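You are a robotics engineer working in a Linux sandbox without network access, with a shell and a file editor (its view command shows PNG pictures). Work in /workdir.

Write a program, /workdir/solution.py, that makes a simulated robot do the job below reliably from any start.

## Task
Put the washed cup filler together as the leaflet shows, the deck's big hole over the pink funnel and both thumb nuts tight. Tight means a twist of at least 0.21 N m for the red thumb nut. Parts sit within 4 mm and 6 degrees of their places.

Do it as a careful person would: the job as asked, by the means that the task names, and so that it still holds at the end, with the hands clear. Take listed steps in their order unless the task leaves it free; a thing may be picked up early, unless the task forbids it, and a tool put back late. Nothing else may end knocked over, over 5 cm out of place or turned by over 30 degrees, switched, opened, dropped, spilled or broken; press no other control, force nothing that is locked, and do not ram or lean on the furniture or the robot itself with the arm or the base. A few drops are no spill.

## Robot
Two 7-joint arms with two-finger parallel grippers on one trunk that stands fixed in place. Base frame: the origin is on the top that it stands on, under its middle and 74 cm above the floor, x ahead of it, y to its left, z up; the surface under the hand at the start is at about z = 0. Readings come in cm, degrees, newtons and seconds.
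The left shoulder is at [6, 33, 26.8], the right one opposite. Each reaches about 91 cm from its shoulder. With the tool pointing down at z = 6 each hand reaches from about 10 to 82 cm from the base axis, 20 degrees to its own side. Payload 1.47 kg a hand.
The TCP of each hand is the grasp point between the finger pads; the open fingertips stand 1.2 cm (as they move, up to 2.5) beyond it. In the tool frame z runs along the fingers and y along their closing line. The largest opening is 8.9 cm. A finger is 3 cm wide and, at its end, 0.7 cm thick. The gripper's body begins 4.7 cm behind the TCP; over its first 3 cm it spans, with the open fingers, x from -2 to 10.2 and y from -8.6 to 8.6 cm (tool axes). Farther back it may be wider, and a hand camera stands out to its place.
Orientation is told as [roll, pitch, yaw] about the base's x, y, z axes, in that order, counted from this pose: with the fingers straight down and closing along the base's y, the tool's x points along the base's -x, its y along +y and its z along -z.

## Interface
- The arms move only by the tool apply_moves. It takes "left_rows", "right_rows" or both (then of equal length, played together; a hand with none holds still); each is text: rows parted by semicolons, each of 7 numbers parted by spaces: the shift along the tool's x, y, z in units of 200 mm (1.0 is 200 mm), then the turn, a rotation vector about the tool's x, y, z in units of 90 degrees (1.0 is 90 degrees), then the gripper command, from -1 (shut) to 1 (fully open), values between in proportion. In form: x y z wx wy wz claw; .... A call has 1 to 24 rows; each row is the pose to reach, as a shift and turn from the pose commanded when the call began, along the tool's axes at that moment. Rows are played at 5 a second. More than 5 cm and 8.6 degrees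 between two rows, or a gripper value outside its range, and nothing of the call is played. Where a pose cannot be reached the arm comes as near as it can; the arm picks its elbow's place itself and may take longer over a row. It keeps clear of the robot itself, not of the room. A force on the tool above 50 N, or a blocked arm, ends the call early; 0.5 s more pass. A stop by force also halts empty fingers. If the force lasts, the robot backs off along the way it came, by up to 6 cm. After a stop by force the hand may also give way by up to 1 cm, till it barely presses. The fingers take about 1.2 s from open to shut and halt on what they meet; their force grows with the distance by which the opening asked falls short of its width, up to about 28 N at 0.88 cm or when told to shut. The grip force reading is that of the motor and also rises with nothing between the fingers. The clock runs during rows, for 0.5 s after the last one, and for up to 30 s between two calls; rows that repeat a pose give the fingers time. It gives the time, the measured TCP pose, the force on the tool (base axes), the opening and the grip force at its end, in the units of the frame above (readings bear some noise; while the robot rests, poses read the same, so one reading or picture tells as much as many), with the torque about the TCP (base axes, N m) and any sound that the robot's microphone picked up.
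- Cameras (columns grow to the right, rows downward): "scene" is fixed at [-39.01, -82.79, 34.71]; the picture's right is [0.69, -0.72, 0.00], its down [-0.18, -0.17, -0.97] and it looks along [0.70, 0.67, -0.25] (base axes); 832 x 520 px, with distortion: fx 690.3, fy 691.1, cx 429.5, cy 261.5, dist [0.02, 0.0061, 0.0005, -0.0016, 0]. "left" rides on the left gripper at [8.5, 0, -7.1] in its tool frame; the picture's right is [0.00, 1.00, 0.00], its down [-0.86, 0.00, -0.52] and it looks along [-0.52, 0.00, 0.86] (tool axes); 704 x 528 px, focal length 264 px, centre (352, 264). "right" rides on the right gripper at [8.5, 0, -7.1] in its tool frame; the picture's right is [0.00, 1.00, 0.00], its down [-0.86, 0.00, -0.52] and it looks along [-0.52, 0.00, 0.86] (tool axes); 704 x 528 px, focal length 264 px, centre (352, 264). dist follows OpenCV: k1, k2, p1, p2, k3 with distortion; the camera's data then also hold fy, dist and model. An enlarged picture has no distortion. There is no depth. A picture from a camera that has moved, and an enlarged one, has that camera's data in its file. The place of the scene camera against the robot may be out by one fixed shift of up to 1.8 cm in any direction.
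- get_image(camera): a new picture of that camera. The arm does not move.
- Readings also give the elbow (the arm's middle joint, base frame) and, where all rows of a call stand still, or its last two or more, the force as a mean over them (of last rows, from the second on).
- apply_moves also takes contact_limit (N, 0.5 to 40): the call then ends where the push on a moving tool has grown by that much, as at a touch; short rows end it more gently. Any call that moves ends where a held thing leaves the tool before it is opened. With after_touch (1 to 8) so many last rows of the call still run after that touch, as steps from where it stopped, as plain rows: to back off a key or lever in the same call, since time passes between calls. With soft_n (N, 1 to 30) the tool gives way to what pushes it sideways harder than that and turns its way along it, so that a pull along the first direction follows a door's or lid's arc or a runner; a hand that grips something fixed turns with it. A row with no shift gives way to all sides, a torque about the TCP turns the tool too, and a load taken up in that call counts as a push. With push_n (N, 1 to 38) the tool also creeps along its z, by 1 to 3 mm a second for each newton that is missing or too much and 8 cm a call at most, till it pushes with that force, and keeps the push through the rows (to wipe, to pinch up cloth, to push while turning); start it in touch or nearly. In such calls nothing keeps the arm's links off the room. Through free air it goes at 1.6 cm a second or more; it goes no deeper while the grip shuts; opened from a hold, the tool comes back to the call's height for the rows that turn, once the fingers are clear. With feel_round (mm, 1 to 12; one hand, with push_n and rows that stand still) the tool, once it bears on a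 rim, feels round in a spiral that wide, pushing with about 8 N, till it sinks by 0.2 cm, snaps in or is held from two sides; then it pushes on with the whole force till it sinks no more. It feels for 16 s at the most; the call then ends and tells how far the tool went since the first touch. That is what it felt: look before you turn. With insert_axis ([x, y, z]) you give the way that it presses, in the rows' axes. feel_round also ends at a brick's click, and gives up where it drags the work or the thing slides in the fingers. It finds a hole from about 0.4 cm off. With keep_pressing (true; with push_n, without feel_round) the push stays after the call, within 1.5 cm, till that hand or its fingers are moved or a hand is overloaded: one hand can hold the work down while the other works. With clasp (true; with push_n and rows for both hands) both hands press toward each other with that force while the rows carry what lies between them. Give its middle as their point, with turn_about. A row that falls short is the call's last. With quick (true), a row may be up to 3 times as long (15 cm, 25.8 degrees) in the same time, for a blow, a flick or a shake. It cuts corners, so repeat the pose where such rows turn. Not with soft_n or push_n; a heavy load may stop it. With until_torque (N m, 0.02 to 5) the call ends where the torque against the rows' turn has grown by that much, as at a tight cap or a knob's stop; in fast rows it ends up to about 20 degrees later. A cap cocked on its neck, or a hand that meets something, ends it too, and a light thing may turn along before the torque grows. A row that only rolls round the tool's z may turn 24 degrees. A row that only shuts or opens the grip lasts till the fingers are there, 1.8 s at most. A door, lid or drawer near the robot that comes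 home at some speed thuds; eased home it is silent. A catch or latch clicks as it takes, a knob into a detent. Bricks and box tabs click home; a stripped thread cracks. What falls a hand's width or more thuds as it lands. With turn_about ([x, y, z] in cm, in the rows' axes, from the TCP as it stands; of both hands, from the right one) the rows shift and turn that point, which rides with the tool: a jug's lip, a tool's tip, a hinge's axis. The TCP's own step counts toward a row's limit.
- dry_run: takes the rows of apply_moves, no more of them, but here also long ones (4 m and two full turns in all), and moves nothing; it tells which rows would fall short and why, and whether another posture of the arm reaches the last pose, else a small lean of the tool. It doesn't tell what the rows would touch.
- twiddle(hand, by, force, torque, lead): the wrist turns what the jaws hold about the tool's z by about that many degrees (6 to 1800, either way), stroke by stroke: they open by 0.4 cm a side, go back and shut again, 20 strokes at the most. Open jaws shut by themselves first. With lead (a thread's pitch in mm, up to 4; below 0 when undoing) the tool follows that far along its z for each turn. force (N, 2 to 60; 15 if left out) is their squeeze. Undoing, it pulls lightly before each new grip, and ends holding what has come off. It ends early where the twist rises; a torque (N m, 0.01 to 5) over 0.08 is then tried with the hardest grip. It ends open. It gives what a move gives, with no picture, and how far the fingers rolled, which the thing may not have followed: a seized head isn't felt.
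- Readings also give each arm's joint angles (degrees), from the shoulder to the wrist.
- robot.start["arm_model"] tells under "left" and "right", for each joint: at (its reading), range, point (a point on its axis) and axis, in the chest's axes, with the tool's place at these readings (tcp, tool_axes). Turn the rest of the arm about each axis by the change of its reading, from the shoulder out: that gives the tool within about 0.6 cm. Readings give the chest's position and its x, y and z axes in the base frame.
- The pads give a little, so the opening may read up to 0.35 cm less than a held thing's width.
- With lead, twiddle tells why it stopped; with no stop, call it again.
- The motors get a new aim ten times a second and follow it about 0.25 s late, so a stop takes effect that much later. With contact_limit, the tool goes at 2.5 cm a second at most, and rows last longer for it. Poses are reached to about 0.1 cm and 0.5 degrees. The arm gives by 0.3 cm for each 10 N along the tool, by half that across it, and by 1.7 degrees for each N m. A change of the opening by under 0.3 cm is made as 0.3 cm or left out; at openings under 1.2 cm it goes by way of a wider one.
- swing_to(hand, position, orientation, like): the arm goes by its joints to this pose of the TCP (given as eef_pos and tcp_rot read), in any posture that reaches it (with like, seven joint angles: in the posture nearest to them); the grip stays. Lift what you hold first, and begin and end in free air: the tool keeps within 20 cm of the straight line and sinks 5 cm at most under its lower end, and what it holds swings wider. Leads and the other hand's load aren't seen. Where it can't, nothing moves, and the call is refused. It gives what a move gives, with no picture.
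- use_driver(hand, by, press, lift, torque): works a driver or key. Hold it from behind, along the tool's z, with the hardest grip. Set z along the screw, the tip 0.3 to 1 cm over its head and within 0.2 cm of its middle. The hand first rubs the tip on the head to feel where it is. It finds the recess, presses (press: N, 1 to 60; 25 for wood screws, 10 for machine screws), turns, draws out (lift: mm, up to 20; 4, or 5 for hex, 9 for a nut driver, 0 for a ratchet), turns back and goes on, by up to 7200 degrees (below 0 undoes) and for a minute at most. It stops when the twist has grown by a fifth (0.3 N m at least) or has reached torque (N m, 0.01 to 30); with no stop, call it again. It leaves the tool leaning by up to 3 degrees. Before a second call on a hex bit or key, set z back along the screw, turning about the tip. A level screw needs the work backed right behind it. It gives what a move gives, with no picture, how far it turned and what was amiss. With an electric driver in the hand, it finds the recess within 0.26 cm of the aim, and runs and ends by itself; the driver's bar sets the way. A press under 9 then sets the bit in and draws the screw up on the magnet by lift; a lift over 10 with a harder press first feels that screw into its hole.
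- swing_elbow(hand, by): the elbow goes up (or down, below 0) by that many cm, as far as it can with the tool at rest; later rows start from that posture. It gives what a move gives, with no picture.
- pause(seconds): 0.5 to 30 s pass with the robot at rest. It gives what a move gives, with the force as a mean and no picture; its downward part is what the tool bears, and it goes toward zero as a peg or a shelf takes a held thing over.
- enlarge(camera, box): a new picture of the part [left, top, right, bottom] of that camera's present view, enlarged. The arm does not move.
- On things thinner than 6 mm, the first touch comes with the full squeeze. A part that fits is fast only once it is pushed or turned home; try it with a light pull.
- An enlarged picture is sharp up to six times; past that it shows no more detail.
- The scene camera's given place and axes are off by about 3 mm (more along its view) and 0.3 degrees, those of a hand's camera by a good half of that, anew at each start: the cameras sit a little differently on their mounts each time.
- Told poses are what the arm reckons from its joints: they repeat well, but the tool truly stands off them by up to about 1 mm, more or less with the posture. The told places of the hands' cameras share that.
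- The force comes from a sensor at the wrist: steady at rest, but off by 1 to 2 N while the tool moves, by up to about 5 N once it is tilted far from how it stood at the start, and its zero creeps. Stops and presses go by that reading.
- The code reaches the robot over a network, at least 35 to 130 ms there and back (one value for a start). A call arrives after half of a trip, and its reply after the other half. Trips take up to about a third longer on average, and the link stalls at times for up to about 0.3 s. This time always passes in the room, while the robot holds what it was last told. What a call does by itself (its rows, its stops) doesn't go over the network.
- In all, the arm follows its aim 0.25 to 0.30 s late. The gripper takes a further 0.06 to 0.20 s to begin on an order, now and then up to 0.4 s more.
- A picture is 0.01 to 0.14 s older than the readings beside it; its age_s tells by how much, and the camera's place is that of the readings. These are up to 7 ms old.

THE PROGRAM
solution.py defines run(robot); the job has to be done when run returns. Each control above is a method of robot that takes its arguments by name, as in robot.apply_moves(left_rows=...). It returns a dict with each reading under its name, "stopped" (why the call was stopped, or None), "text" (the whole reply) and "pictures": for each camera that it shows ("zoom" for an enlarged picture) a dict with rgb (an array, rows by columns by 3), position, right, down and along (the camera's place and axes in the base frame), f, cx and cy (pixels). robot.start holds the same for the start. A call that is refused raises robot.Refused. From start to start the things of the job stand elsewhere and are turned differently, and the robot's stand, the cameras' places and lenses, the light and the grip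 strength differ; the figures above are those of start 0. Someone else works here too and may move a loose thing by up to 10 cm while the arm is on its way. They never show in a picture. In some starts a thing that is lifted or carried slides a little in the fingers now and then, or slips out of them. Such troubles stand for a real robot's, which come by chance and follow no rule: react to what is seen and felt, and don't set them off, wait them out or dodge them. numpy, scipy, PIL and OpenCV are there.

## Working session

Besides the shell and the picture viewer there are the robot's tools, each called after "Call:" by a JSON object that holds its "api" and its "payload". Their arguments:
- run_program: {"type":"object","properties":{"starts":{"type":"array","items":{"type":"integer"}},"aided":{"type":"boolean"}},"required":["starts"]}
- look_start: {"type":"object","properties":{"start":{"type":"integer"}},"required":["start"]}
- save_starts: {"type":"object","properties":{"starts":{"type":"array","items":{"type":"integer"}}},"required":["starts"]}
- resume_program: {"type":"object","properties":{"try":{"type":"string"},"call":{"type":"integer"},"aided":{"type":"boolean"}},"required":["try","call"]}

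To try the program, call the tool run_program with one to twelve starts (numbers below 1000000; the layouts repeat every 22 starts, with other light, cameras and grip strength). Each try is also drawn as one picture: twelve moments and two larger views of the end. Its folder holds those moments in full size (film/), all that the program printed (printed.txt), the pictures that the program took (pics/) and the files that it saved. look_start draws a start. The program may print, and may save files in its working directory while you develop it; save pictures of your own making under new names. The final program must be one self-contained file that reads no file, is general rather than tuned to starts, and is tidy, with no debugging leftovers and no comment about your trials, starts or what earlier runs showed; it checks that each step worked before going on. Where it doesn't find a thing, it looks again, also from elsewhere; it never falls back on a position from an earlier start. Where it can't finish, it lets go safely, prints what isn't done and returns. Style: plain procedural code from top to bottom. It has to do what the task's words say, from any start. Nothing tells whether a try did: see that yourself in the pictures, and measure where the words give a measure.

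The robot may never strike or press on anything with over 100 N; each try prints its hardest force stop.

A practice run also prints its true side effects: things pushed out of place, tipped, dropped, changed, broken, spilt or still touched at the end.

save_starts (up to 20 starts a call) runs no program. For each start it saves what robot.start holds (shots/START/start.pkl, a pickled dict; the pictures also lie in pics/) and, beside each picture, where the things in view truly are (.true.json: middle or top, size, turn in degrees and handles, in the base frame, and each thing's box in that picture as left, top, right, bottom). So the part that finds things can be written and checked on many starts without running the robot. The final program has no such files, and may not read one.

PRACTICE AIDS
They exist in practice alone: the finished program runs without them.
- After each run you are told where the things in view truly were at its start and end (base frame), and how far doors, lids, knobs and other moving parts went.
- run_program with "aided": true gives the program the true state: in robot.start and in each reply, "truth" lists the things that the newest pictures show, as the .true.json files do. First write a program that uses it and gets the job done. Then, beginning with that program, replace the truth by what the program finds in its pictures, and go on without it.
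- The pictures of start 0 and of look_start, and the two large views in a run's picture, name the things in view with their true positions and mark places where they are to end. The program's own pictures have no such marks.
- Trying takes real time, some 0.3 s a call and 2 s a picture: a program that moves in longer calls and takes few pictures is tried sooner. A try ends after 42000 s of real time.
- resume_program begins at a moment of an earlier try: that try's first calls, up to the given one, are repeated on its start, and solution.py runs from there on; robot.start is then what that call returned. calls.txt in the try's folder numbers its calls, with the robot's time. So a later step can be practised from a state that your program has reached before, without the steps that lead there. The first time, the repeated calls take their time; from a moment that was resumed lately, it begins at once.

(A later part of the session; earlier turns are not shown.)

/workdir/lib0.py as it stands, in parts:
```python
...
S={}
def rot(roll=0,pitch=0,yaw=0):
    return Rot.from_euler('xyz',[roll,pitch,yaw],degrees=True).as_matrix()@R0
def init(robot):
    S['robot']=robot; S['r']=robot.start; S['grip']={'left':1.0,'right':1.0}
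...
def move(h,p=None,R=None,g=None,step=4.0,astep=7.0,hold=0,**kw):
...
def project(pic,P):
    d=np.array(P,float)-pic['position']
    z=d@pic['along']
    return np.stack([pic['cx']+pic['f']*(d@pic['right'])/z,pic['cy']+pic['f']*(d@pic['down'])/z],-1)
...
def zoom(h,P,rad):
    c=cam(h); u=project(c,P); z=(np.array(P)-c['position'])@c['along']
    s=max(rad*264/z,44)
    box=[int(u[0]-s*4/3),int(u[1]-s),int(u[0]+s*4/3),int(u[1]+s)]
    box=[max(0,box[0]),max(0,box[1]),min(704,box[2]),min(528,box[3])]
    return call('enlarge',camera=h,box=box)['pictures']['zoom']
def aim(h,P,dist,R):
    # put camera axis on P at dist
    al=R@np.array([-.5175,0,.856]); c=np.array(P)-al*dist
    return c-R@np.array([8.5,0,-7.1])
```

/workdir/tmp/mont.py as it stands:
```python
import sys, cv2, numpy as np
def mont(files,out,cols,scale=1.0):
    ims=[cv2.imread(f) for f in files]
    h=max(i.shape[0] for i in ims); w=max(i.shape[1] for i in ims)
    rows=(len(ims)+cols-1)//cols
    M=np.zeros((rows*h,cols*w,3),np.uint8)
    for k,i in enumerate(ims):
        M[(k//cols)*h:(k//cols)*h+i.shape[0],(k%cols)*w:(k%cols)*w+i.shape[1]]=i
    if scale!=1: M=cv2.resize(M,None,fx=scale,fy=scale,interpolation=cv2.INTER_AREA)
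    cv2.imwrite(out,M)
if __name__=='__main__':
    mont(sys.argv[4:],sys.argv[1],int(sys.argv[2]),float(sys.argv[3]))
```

Call:
{"api": "run_program", "payload": {"starts": [0]}}

```text
start 0: the program ran to its end; ended at 16 s after 16 calls; force stops 0; side effects: none; picture: runs/004_start0/film.png
truly, at the start (base frame, cm): filler frame middle [29.4, -13.0, 9.9], turned -90.0 degrees; filler funnel middle [49.1, 25.9, 2.6], turned -72.0 degrees; filler leg middle [18.1, 25.9, 7.2], turned -107.0 degrees; filler leg middle [22.3, 24.6, 7.2], turned -107.0 degrees; filler leg middle [26.5, 23.3, 7.2], turned -107.0 degrees; filler deck middle [24.3, 8.5, 1.3], turned -50.0 degrees; cup wheel middle [43.0, 9.0, 1.1], turned -78.0 degrees; portion tube middle [17.3, -31.9, 1.4], turned -117.0 degrees; portion tube middle [20.1, -41.8, 1.4], turned -96.0 degrees; portion tube middle [24.5, -27.5, 1.4], turned -82.0 degrees; portion tube middle [25.7, -35.3, 1.4], turned -95.0 degrees; portion tube middle [27.7, -41.8, 1.4], turned -90.0 degrees; cover wheel middle [41.0, -32.6, 1.0], turned -65.0 degrees; hopper bridge middle [24.1, -51.3, 0.5], turned -72.0 degrees; filler hopper middle [44.1, -49.6, 4.9], turned -94.0 degrees; red thumb nut middle [38.3, 21.7, 0.8], turned 92.0 degrees
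truly, at the end (base frame, cm): filler frame middle [29.4, -13.0, 9.9], turned -90.0 degrees; filler funnel middle [49.1, 25.9, 2.6], turned -72.0 degrees; filler leg middle [18.1, 25.9, 7.2], turned -107.0 degrees; filler leg middle [22.3, 24.6, 7.2], turned -107.0 degrees; filler leg middle [26.5, 23.3, 7.2], turned -107.0 degrees; filler deck middle [24.3, 8.5, 1.3], turned -50.0 degrees; cup wheel middle [43.0, 9.0, 1.1], turned -78.0 degrees; portion tube middle [17.3, -31.9, 1.4], turned -117.0 degrees; portion tube middle [20.1, -41.8, 1.4], turned -96.0 degrees; portion tube middle [24.5, -27.5, 1.4], turned -82.0 degrees; portion tube middle [25.7, -35.3, 1.4], turned -95.0 degrees; portion tube middle [27.7, -41.8, 1.4], turned -90.0 degrees; cover wheel middle [41.0, -32.6, 1.0], turned -65.0 degrees; hopper bridge middle [24.1, -51.3, 0.5], turned -72.0 degrees; filler hopper middle [44.1, -49.6, 4.9], turned -94.0 degrees; red thumb nut middle [38.3, 21.7, 0.8], turned 92.0 degrees
```

```bash
cd /workdir; python3 - <<'EOF'
import cv2,glob,numpy as np
fs=sorted(glob.glob('runs/004_start0/pics/*zoom.png'))
ims=[cv2.rotate(cv2.imread(f),cv2.ROTATE_180) for f in fs]
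print([i.shape for i in ims])
ims=[cv2.resize(i,(704,528)) for i in ims]
cv2.imwrite('tmp/m1.png',np.vstack([np.hstack(ims[:2]),np.hstack(ims[2:])]))
EOF
```

```text
[(528, 704, 3), (528, 704, 3), (528, 704, 3), (528, 704, 3)]
```

View /workdir/tmp/m1.png

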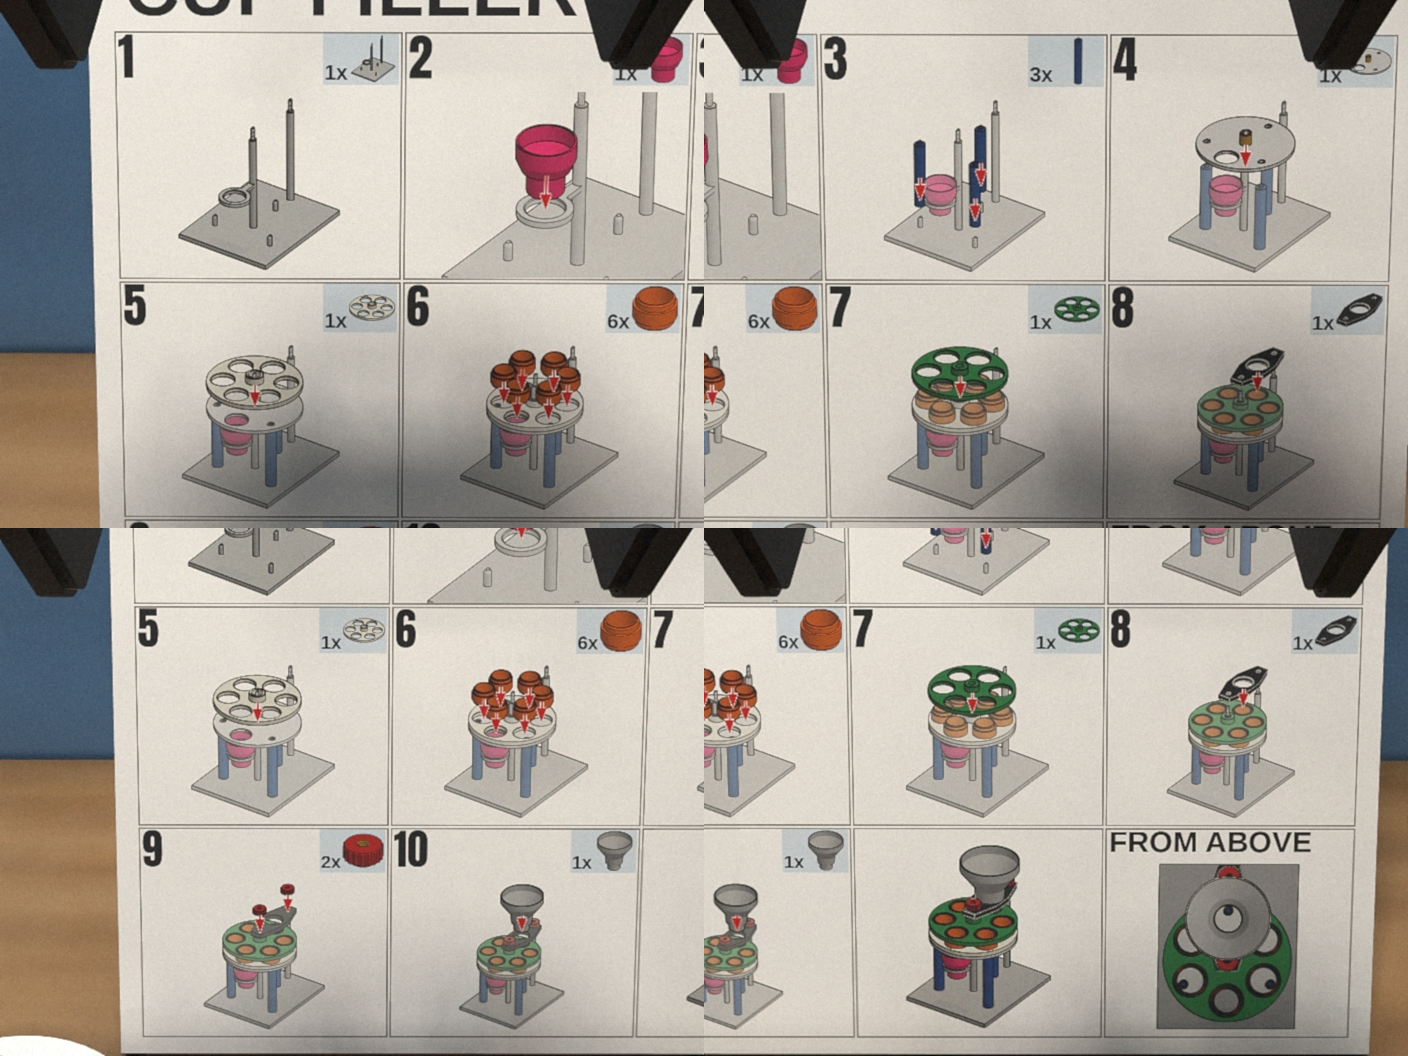

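```bash
cd /workdir; cat > tmp/main.py <<'EOF'
def shot(h,P,dist,R,rad,name):
    r=move(h,aim(h,P,dist,R),R)
    move(h,aim(h,P,dist,R),R,hold=2)
    z=zoom(h,P,rad)
    print(name,S['r'][h+'_eef_pos'],S['r'][h+'_tcp_rot'],S['r'][h+'_joint angles'],r['stopped'])
    import pickle; pickle.dump(z,open(name+'.pkl','wb'))
def run(robot):
    init(robot)
    T=rot(0,31,0); D=rot()
    r=move('left',[38,25,35])
    shot('right',[29.4,-13,1],38,T,12,'frame_top')
    shot('right',[29.4,-13,10],34,D,13,'frame_obl')
    shot('right',[27.5,-13,19],18,D,3,'rod1')
    shot('right',[38,-13,19],18,D,3,'rod2')
    shot('right',[23,-13,9],28,D,5,'ring')
    shot('right',[41,-32.6,1],26,T,8.5,'cover_top')
    shot('right',[41,-32.6,1],24,D,7.5,'cover_obl')
    shot('right',[44.1,-49.6,5],28,T,7,'hopper_top')
    shot('right',[44.1,-49.6,5],26,rot(0,-25,0),7,'hopper_obl')
    move('right',[40,-45,25],D)
    shot('right',[27.7,-41.8,1.4],22,T,3,'tube_top')
    shot('right',[27.7,-41.8,1.4],22,D,3,'tube_obl')
    shot('right',[24.1,-51.3,1],22,T,7,'bridge_top')
    shot('right',[24.1,-51.3,1],22,D,7,'bridge_obl')
    move('right',[35,-45,30],D)
    shot('left',[49.1,25.9,2.6],22,T,4,'funnel_top')
    shot('left',[49.1,25.9,2.6],22,rot(0,-25,0),4,'funnel_obl')
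    move('left',[40,20,28],D)
    shot('left',[38.3,21.7,1],26,T,2,'nut_top')
    shot('left',[38.3,21.7,1],20,D,2,'nut_obl')
    shot('left',[43,9,1],26,T,8.5,'cup_top')
    shot('left',[43,9,1],22,D,7.5,'cup_obl')
    move('left',[35,8,28],D)
    shot('left',[24.3,8.5,1],26,T,8.5,'deck_top')
    shot('left',[24.3,8.5,1],22,D,7.5,'deck_obl')
    move('left',[30,15,30],D)
    shot('left',[22.3,24.6,13],20,rot(0,0,90),5,'leg_obl')
    shot('left',[22.3,24.6,7],26,rot(0,-20,90),8,'leg_obl2')
EOF
cat lib0.py tmp/main.py > solution.py
```

```text
(no output)
```

Call:
{"api": "run_program", "payload": {"starts": [0]}}

```text
start 0: the program ran to its end; ended at 88 s after 75 calls; force stops 0; side effects: none; picture: runs/005_start0/film.png
truly, at the start (base frame, cm): filler frame middle [29.4, -13.0, 9.9], turned -90.0 degrees; filler funnel middle [49.1, 25.9, 2.6], turned -72.0 degrees; filler leg middle [18.1, 25.9, 7.2], turned -107.0 degrees; filler leg middle [22.3, 24.6, 7.2], turned -107.0 degrees; filler leg middle [26.5, 23.3, 7.2], turned -107.0 degrees; filler deck middle [24.3, 8.5, 1.3], turned -50.0 degrees; cup wheel middle [43.0, 9.0, 1.1], turned -78.0 degrees; portion tube middle [17.3, -31.9, 1.4], turned -117.0 degrees; portion tube middle [20.1, -41.8, 1.4], turned -96.0 degrees; portion tube middle [24.5, -27.5, 1.4], turned -82.0 degrees; portion tube middle [25.7, -35.3, 1.4], turned -95.0 degrees; portion tube middle [27.7, -41.8, 1.4], turned -90.0 degrees; cover wheel middle [41.0, -32.6, 1.0], turned -65.0 degrees; hopper bridge middle [24.1, -51.3, 0.5], turned -72.0 degrees; filler hopper middle [44.1, -49.6, 4.9], turned -94.0 degrees; red thumb nut middle [38.3, 21.7, 0.8], turned 92.0 degrees
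truly, at the end (base frame, cm): filler frame middle [29.4, -13.0, 9.9], turned -90.0 degrees; filler funnel middle [49.1, 25.9, 2.6], turned -72.0 degrees; filler leg middle [18.1, 25.9, 7.2], turned -107.0 degrees; filler leg middle [22.3, 24.6, 7.2], turned -107.0 degrees; filler leg middle [26.5, 23.3, 7.2], turned -107.0 degrees; filler deck middle [24.3, 8.5, 1.3], turned -50.0 degrees; cup wheel middle [43.0, 9.0, 1.1], turned -78.0 degrees; portion tube middle [17.3, -31.9, 1.4], turned -117.0 degrees; portion tube middle [20.1, -41.8, 1.4], turned -96.0 degrees; portion tube middle [24.5, -27.5, 1.4], turned -82.0 degrees; portion tube middle [25.7, -35.3, 1.4], turned -95.0 degrees; portion tube middle [27.7, -41.8, 1.4], turned -90.0 degrees; cover wheel middle [41.0, -32.6, 1.0], turned -65.0 degrees; hopper bridge middle [24.1, -51.3, 0.5], turned -72.0 degrees; filler hopper middle [44.1, -49.6, 4.9], turned -94.0 degrees; red thumb nut middle [38.3, 21.7, 0.8], turned 92.0 degrees
frame_top [32.9, -13.01, 28.46] [0.1, 30.9, 0.1] [96.6, -13.2, -64.4, 113.6, 5.6, 97.9, -145.0] None
frame_obl [20.35, -12.98, 32.11] [0.2, 0.3, -0.1] [81.9, -49.5, -17.4, 138.9, -12.7, 89.2, -109.3] None
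rod1 [26.62, -12.99, 27.36] [0.1, -0.1, 0.1] [81.0, -44.2, -27.5, 141.9, -19.2, 79.4, -115.9] None
rod2 [37.15, -13.0, 27.33] [0.0, -0.1, 0.1] [84.1, -29.8, -42.6, 129.4, -20.5, 74.4, -128.8] None
ring [16.99, -12.98, 25.88] [0.1, 0.1, 0.0] [82.6, -54.2, -15.1, 151.8, -12.3, 81.6, -104.6] None
cover_top [44.66, -32.64, 16.58] [-0.4, 31.1, -0.3] [118.1, -37.3, -104.8, 108.1, -25.8, 94.8, -154.3] None
cover_obl [37.09, -32.54, 14.46] [0.1, 0.2, -0.1] [60.9, -45.2, -57.8, 152.4, -42.1, 63.4, -145.1] None
hopper_top [47.68, -49.57, 22.54] [0.0, 30.9, 0.1] [111.7, -45.7, -103.5, 86.5, -39.2, 113.2, -169.7] None
hopper_obl [33.17, -49.65, 16.59] [0.1, -24.7, 0.0] [24.8, -88.3, -66.1, 163.3, -70.8, 70.7, -169.9] None
tube_top [31.27, -41.78, 12.88] [0.1, 31.0, -0.1] [75.1, -46.4, -80.7, 136.4, -38.4, 93.4, -155.9] None
tube_obl [24.81, -41.78, 13.13] [0.1, 0.1, 0.0] [28.9, -80.3, -53.3, 168.8, -52.2, 87.1, -160.1] None
bridge_top [27.68, -51.27, 12.5] [0.4, 30.9, 0.0] [61.2, -49.6, -80.9, 135.9, -47.2, 97.6, -167.6] None
bridge_obl [21.18, -51.34, 12.75] [0.1, 0.3, 0.1] [20.9, -92.6, -62.6, 162.1, -64.3, 100.9, -175.3] None
funnel_top [52.6, 25.96, 14.03] [0.5, 31.1, 0.3] [9.7, 31.1, -3.7, 88.3, 4.7, 91.6, -174.9] None
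funnel_obl [41.58, 25.91, 11.97] [-0.1, -25.0, -0.3] [5.8, -21.5, 4.9, 168.5, -16.5, 8.7, -153.8] None
nut_top [41.82, 21.67, 16.55] [-0.2, 31.1, -0.1] [18.8, 11.0, -6.1, 113.6, 7.8, 86.0, -170.1] None
nut_obl [36.51, 21.73, 11.1] [0.2, 0.1, 0.1] [21.4, -16.8, -1.1, 155.4, -0.7, 41.6, -159.0] None
cup_top [46.57, 9.0, 16.5] [0.0, 30.7, -0.1] [23.2, 26.7, 1.4, 91.5, 11.6, 90.3, -158.4] None
cup_obl [40.15, 8.93, 12.68] [0.0, 0.3, 0.0] [30.5, -1.2, 4.6, 136.3, 0.4, 45.2, -145.3] None
deck_top [27.87, 8.49, 16.53] [0.2, 30.7, 0.3] [33.4, -2.7, 2.7, 131.0, 18.0, 78.0, -151.7] None
deck_obl [21.44, 8.54, 12.78] [0.1, 0.0, -0.1] [40.4, -28.9, 18.4, 160.5, 11.8, 47.9, -131.5] None
leg_obl [22.23, 22.69, 23.1] [0.2, -0.2, 90.1] [9.3, -64.5, 16.5, 159.8, 14.8, 84.1, -75.0] None
leg_obl2 [22.3, 14.74, 19.51] [-0.3, -19.8, 90.2] [5.4, -43.7, 46.1, 148.2, 14.7, 79.1, -55.5] None
```

```bash
cd /workdir; ls runs/005_start0; cd runs/005_start0/pics; Z=($(ls *zoom.png)); python3 ../../../tmp/mont.py ../../../tmp/m1.png 3 0.9 ${Z[@]:0:6};  python3 ../../../tmp/mont.py ../../../tmp/m2.png 3 0.9 ${Z[@]:6:9}; python3 ../../../tmp/mont.py ../../../tmp/m3.png 3 0.9 ${Z[@]:15:9}
```

```text
bridge_obl.pkl
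bridge_top.pkl
calls.txt
cover_obl.pkl
cover_top.pkl
cup_obl.pkl
cup_top.pkl
deck_obl.pkl
deck_top.pkl
film
film.png
frame_obl.pkl
frame_top.pkl
funnel_obl.pkl
funnel_top.pkl
hopper_obl.pkl
hopper_top.pkl
leg_obl.pkl
leg_obl2.pkl
nut_obl.pkl
nut_top.pkl
pics
printed.txt
ring.pkl
rod1.pkl
rod2.pkl
solution.py
tube_obl.pkl
tube_top.pkl
```

View /workdir/tmp/m1.png

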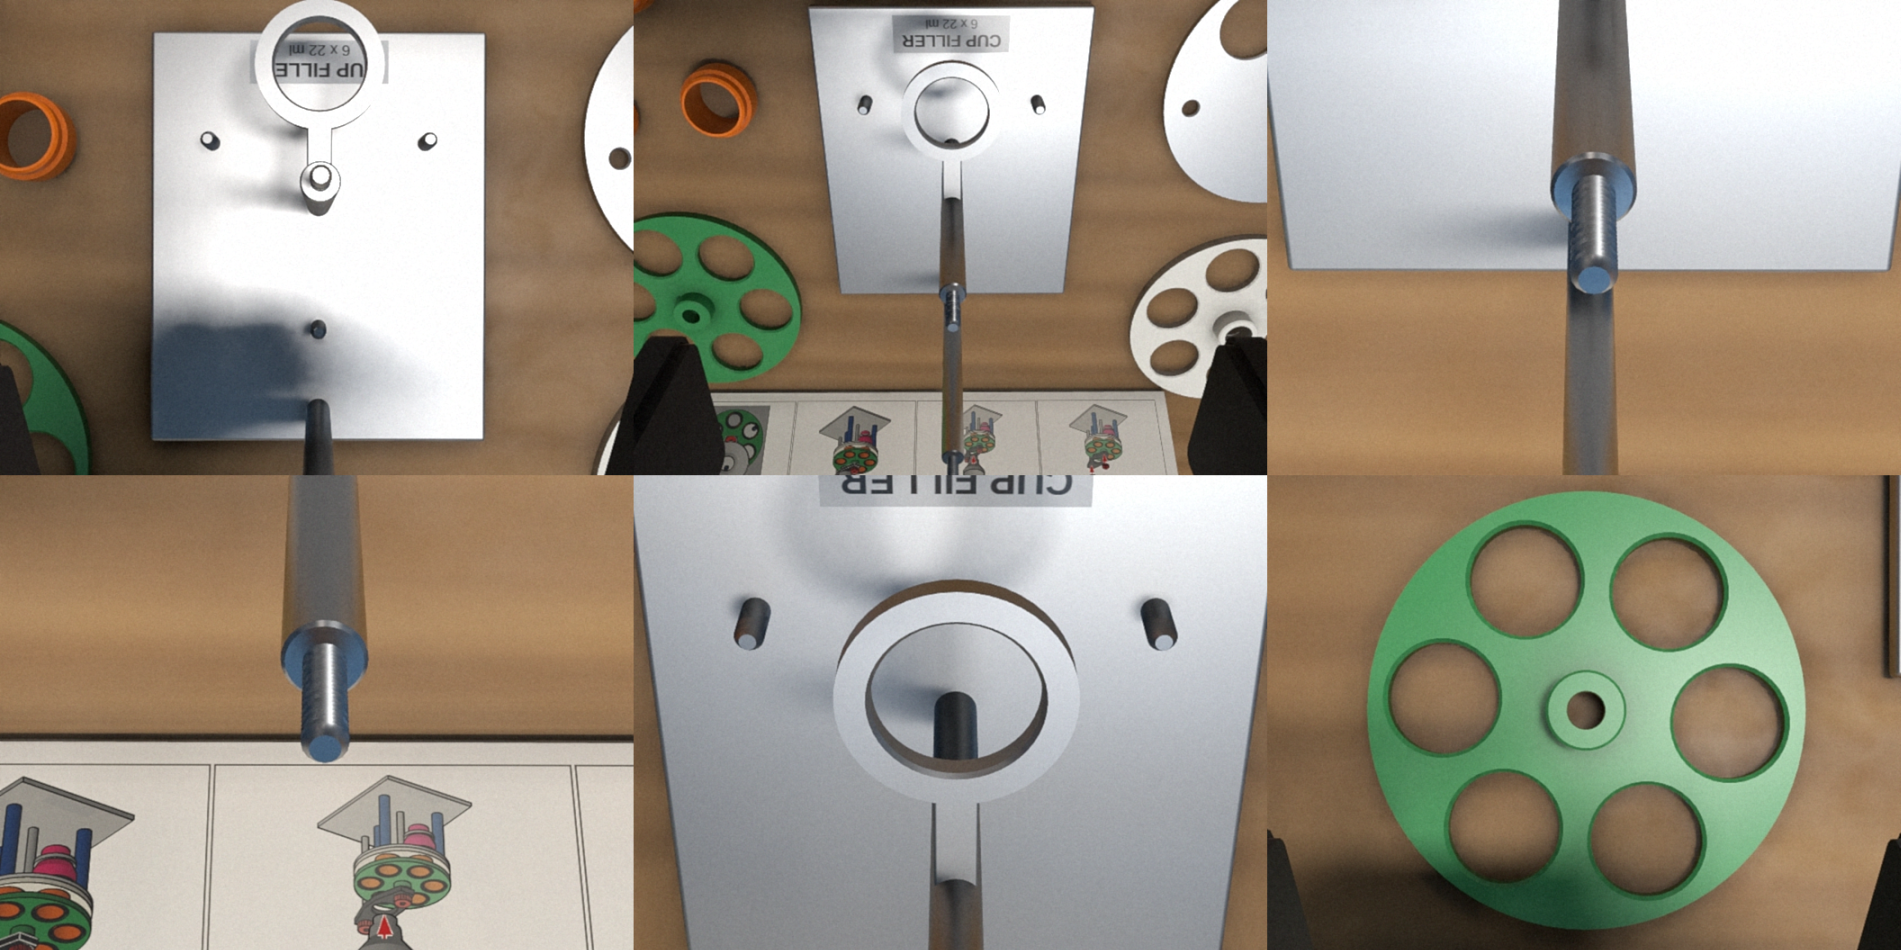

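View /workdir/tmp/m2.png

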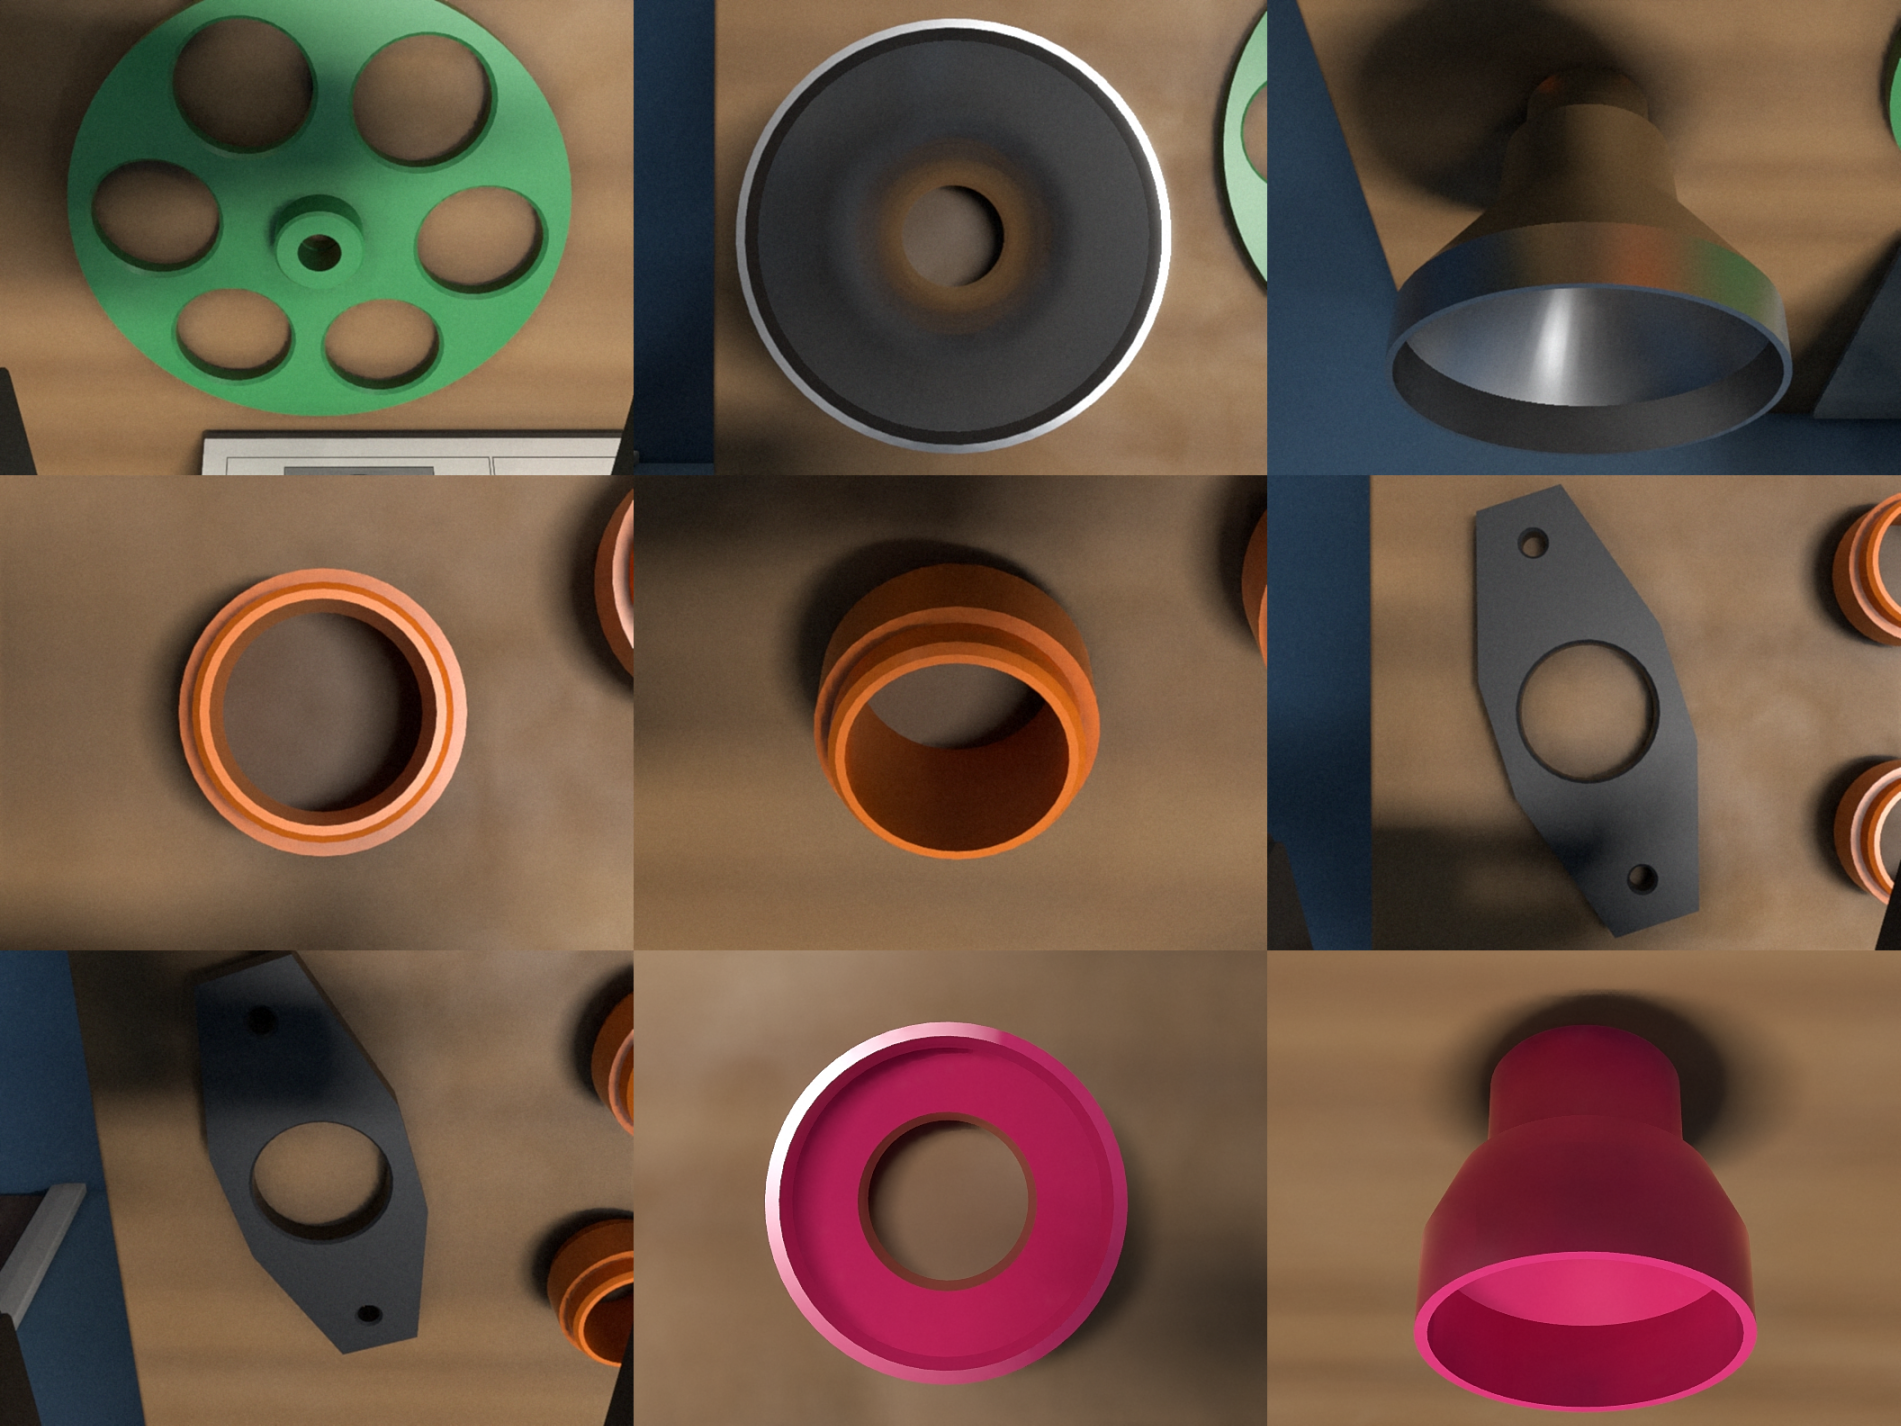

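View /workdir/tmp/m3.png

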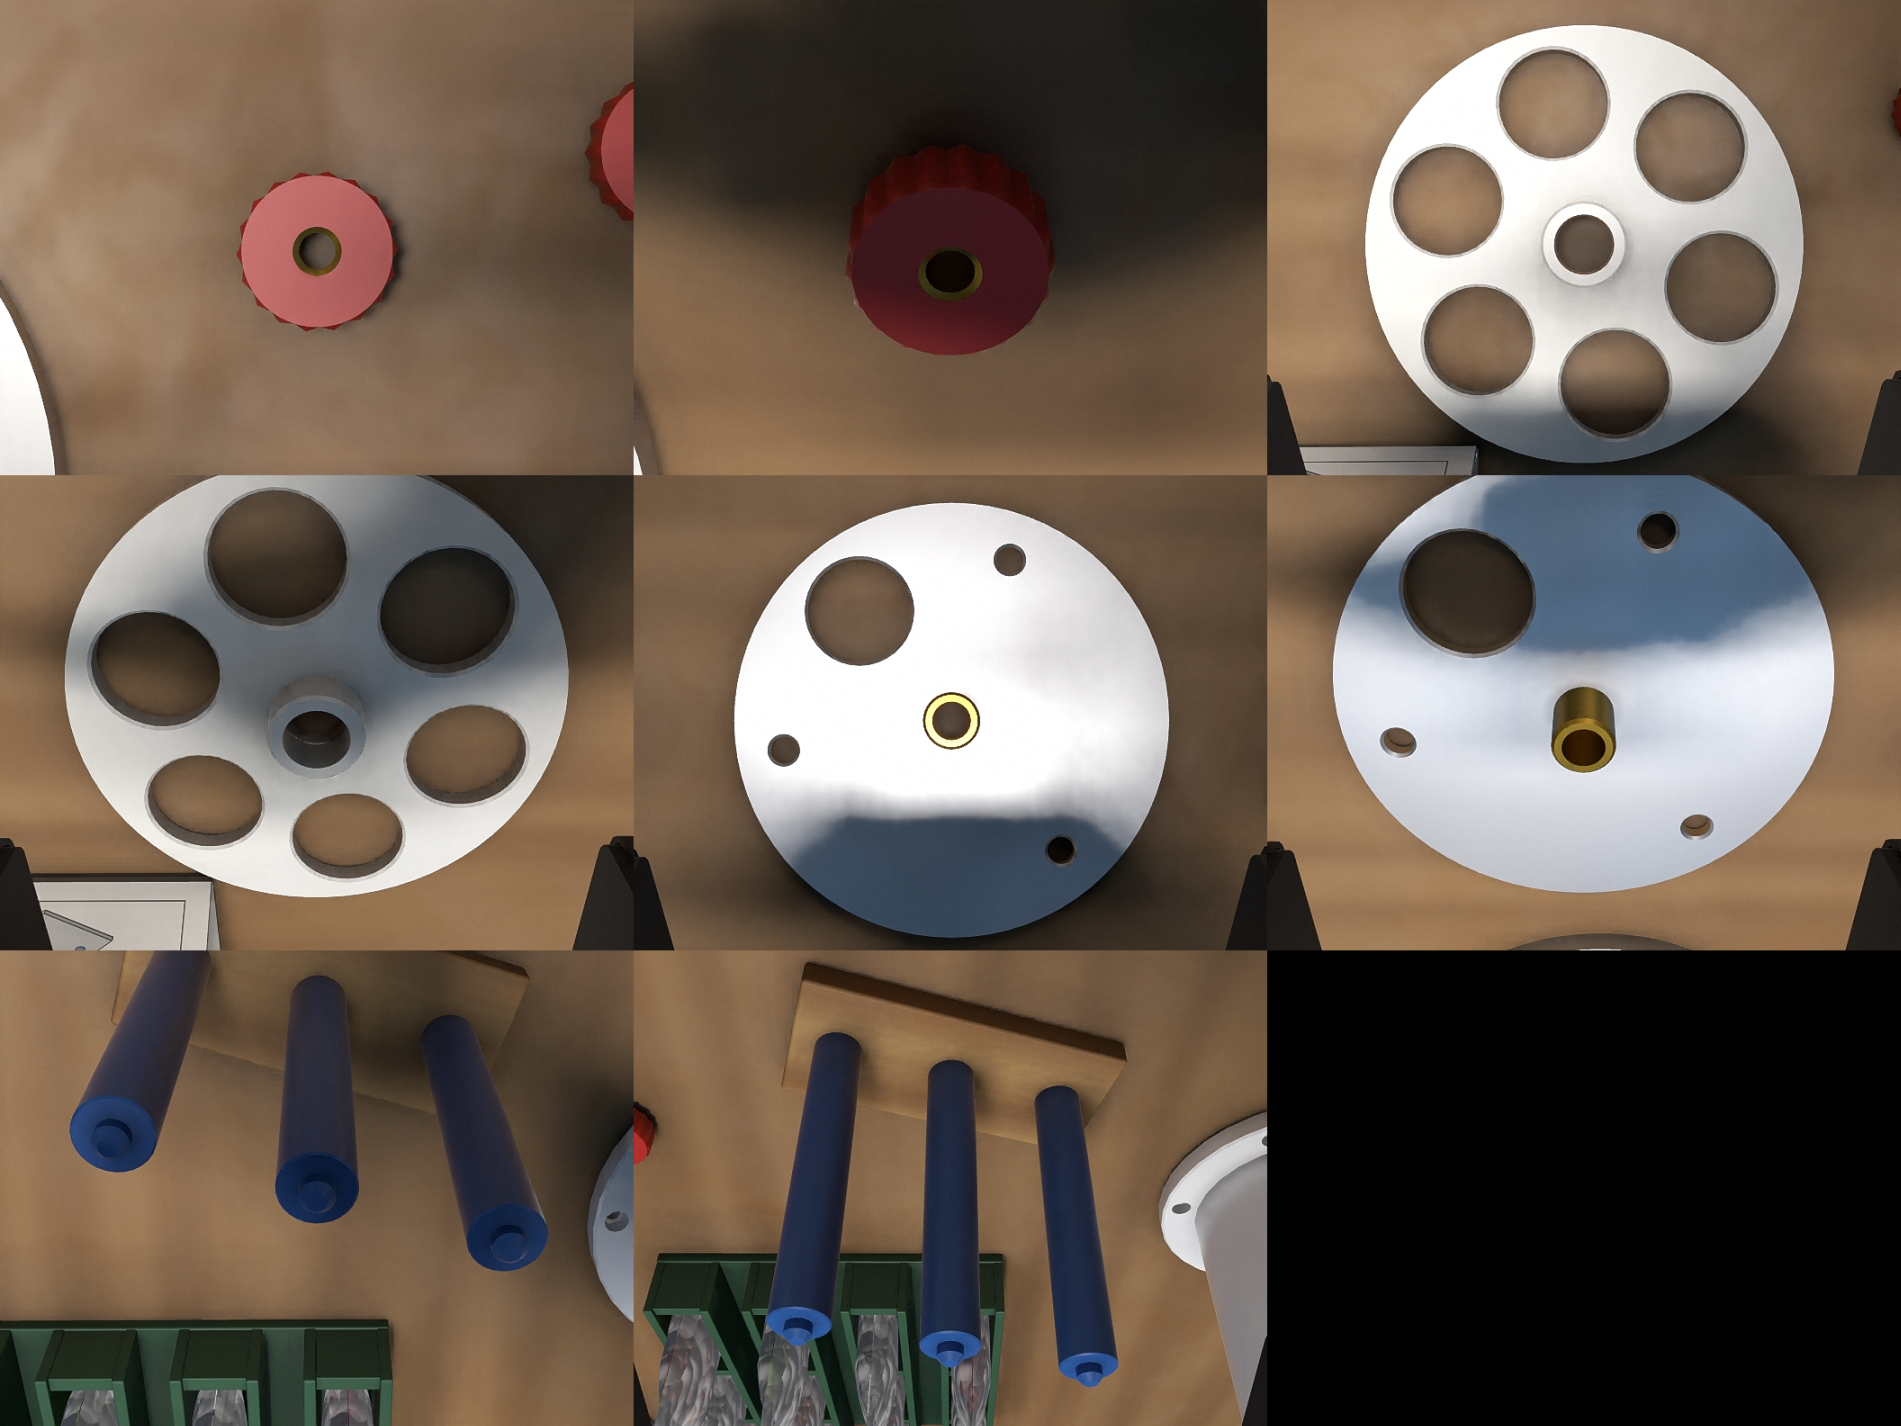

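```bash
cd /workdir; cat > tmp/main.py <<'EOF'
def run(robot):
    init(robot)
    import pickle
    sc=robot.start['pictures']['scene']
    move('right',[40,-20,45]); move('left',[40,20,45])
    T=robot.start['truth']
    for i,t in enumerate(T):
        P=np.array(t['centre']); u=project(sc,P); z=(P-sc['position'])@sc['along']
        s=max(44,0.6*max(t['size'][2],t['size'][0]*0.6)*sc['f']/z)
        box=[int(u[0]-s*1.6),int(u[1]-s),int(u[0]+s*1.6),int(u[1]+s)]
        box=[max(0,box[0]),max(0,box[1]),min(832,box[2]),min(520,box[3])]
        if t['name']=='portion tube' and i%3: continue
        z=robot.enlarge(camera='scene',box=box)['pictures']['zoom']
        pickle.dump(z,open('%02d_%s.pkl'%(i,t['name'].replace(' ','_')),'wb'))
EOF
cat lib0.py tmp/main.py > solution.py
```

```text
(no output)
```

Call:
{"api": "run_program", "payload": {"starts": [8], "aided": true}}

```text
start 8: the program ran to its end; ended at 6 s after 14 calls; force stops 0; side effects: none; picture: runs/006_start8/film.png
truly, at the start (base frame, cm): filler frame middle [34.4, -18.0, 9.9], turned -90.0 degrees; filler funnel middle [59.7, 8.6, 2.6], turned -79.0 degrees; filler leg middle [26.4, 23.7, 7.2], turned -116.0 degrees; filler leg middle [30.4, 21.8, 7.2], turned -116.0 degrees; filler leg middle [34.3, 19.8, 7.2], turned -116.0 degrees; filler deck middle [17.1, 1.1, 1.3], turned -82.0 degrees; cup wheel middle [43.3, 2.8, 1.1], turned -82.0 degrees; portion tube middle [16.5, -27.2, 1.4], turned -109.0 degrees; portion tube middle [17.0, -33.8, 1.4], turned -88.0 degrees; portion tube middle [14.3, -46.5, 1.4], turned -99.0 degrees; portion tube middle [32.1, -31.0, 1.4], turned -76.0 degrees; portion tube middle [28.7, -38.7, 1.4], turned -71.0 degrees; portion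 tube middle [31.0, -46.0, 1.4], turned -96.0 degrees; cover wheel middle [46.0, -37.6, 1.0], turned -65.0 degrees; hopper bridge middle [29.4, -55.9, 0.5], turned -99.0 degrees; filler hopper middle [49.0, -54.9, 4.9], turned -87.0 degrees
truly, at the end (base frame, cm): filler frame middle [34.4, -18.0, 9.9], turned -90.0 degrees; filler funnel middle [59.7, 8.6, 2.6], turned -79.0 degrees; filler leg middle [26.4, 23.7, 7.2], turned -116.0 degrees; filler leg middle [30.4, 21.8, 7.2], turned -116.0 degrees; filler leg middle [34.3, 19.8, 7.2], turned -116.0 degrees; filler deck middle [17.1, 1.1, 1.3], turned -82.0 degrees; cup wheel middle [43.3, 2.8, 1.1], turned -82.0 degrees; portion tube middle [16.5, -27.2, 1.4], turned -109.0 degrees; portion tube middle [17.0, -33.8, 1.4], turned -88.0 degrees; portion tube middle [14.3, -46.5, 1.4], turned -99.0 degrees; portion tube middle [32.1, -31.0, 1.4], turned -76.0 degrees; portion tube middle [28.7, -38.7, 1.4], turned -71.0 degrees; portion tube middle [31.0, -46.0, 1.4], turned -96.0 degrees; cover wheel middle [46.0, -37.6, 1.0], turned -65.0 degrees; hopper bridge middle [29.4, -55.9, 0.5], turned -99.0 degrees; filler hopper middle [49.0, -54.9, 4.9], turned -87.0 degrees
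```

```bash
cd /workdir; ls runs/006_start8; cd runs/006_start8/pics; Z=($(ls *zoom.png)); python3 ../../../tmp/mont.py ../../../tmp/m1.png 3 0.75 ${Z[@]}
```

```text
00_filler_frame.pkl
01_filler_funnel.pkl
02_filler_leg.pkl
03_filler_leg.pkl
04_filler_leg.pkl
05_filler_deck.pkl
06_cup_wheel.pkl
09_portion_tube.pkl
12_portion_tube.pkl
13_cover_wheel.pkl
14_hopper_bridge.pkl
15_filler_hopper.pkl
calls.txt
film
film.png
pics
printed.txt
solution.py
```

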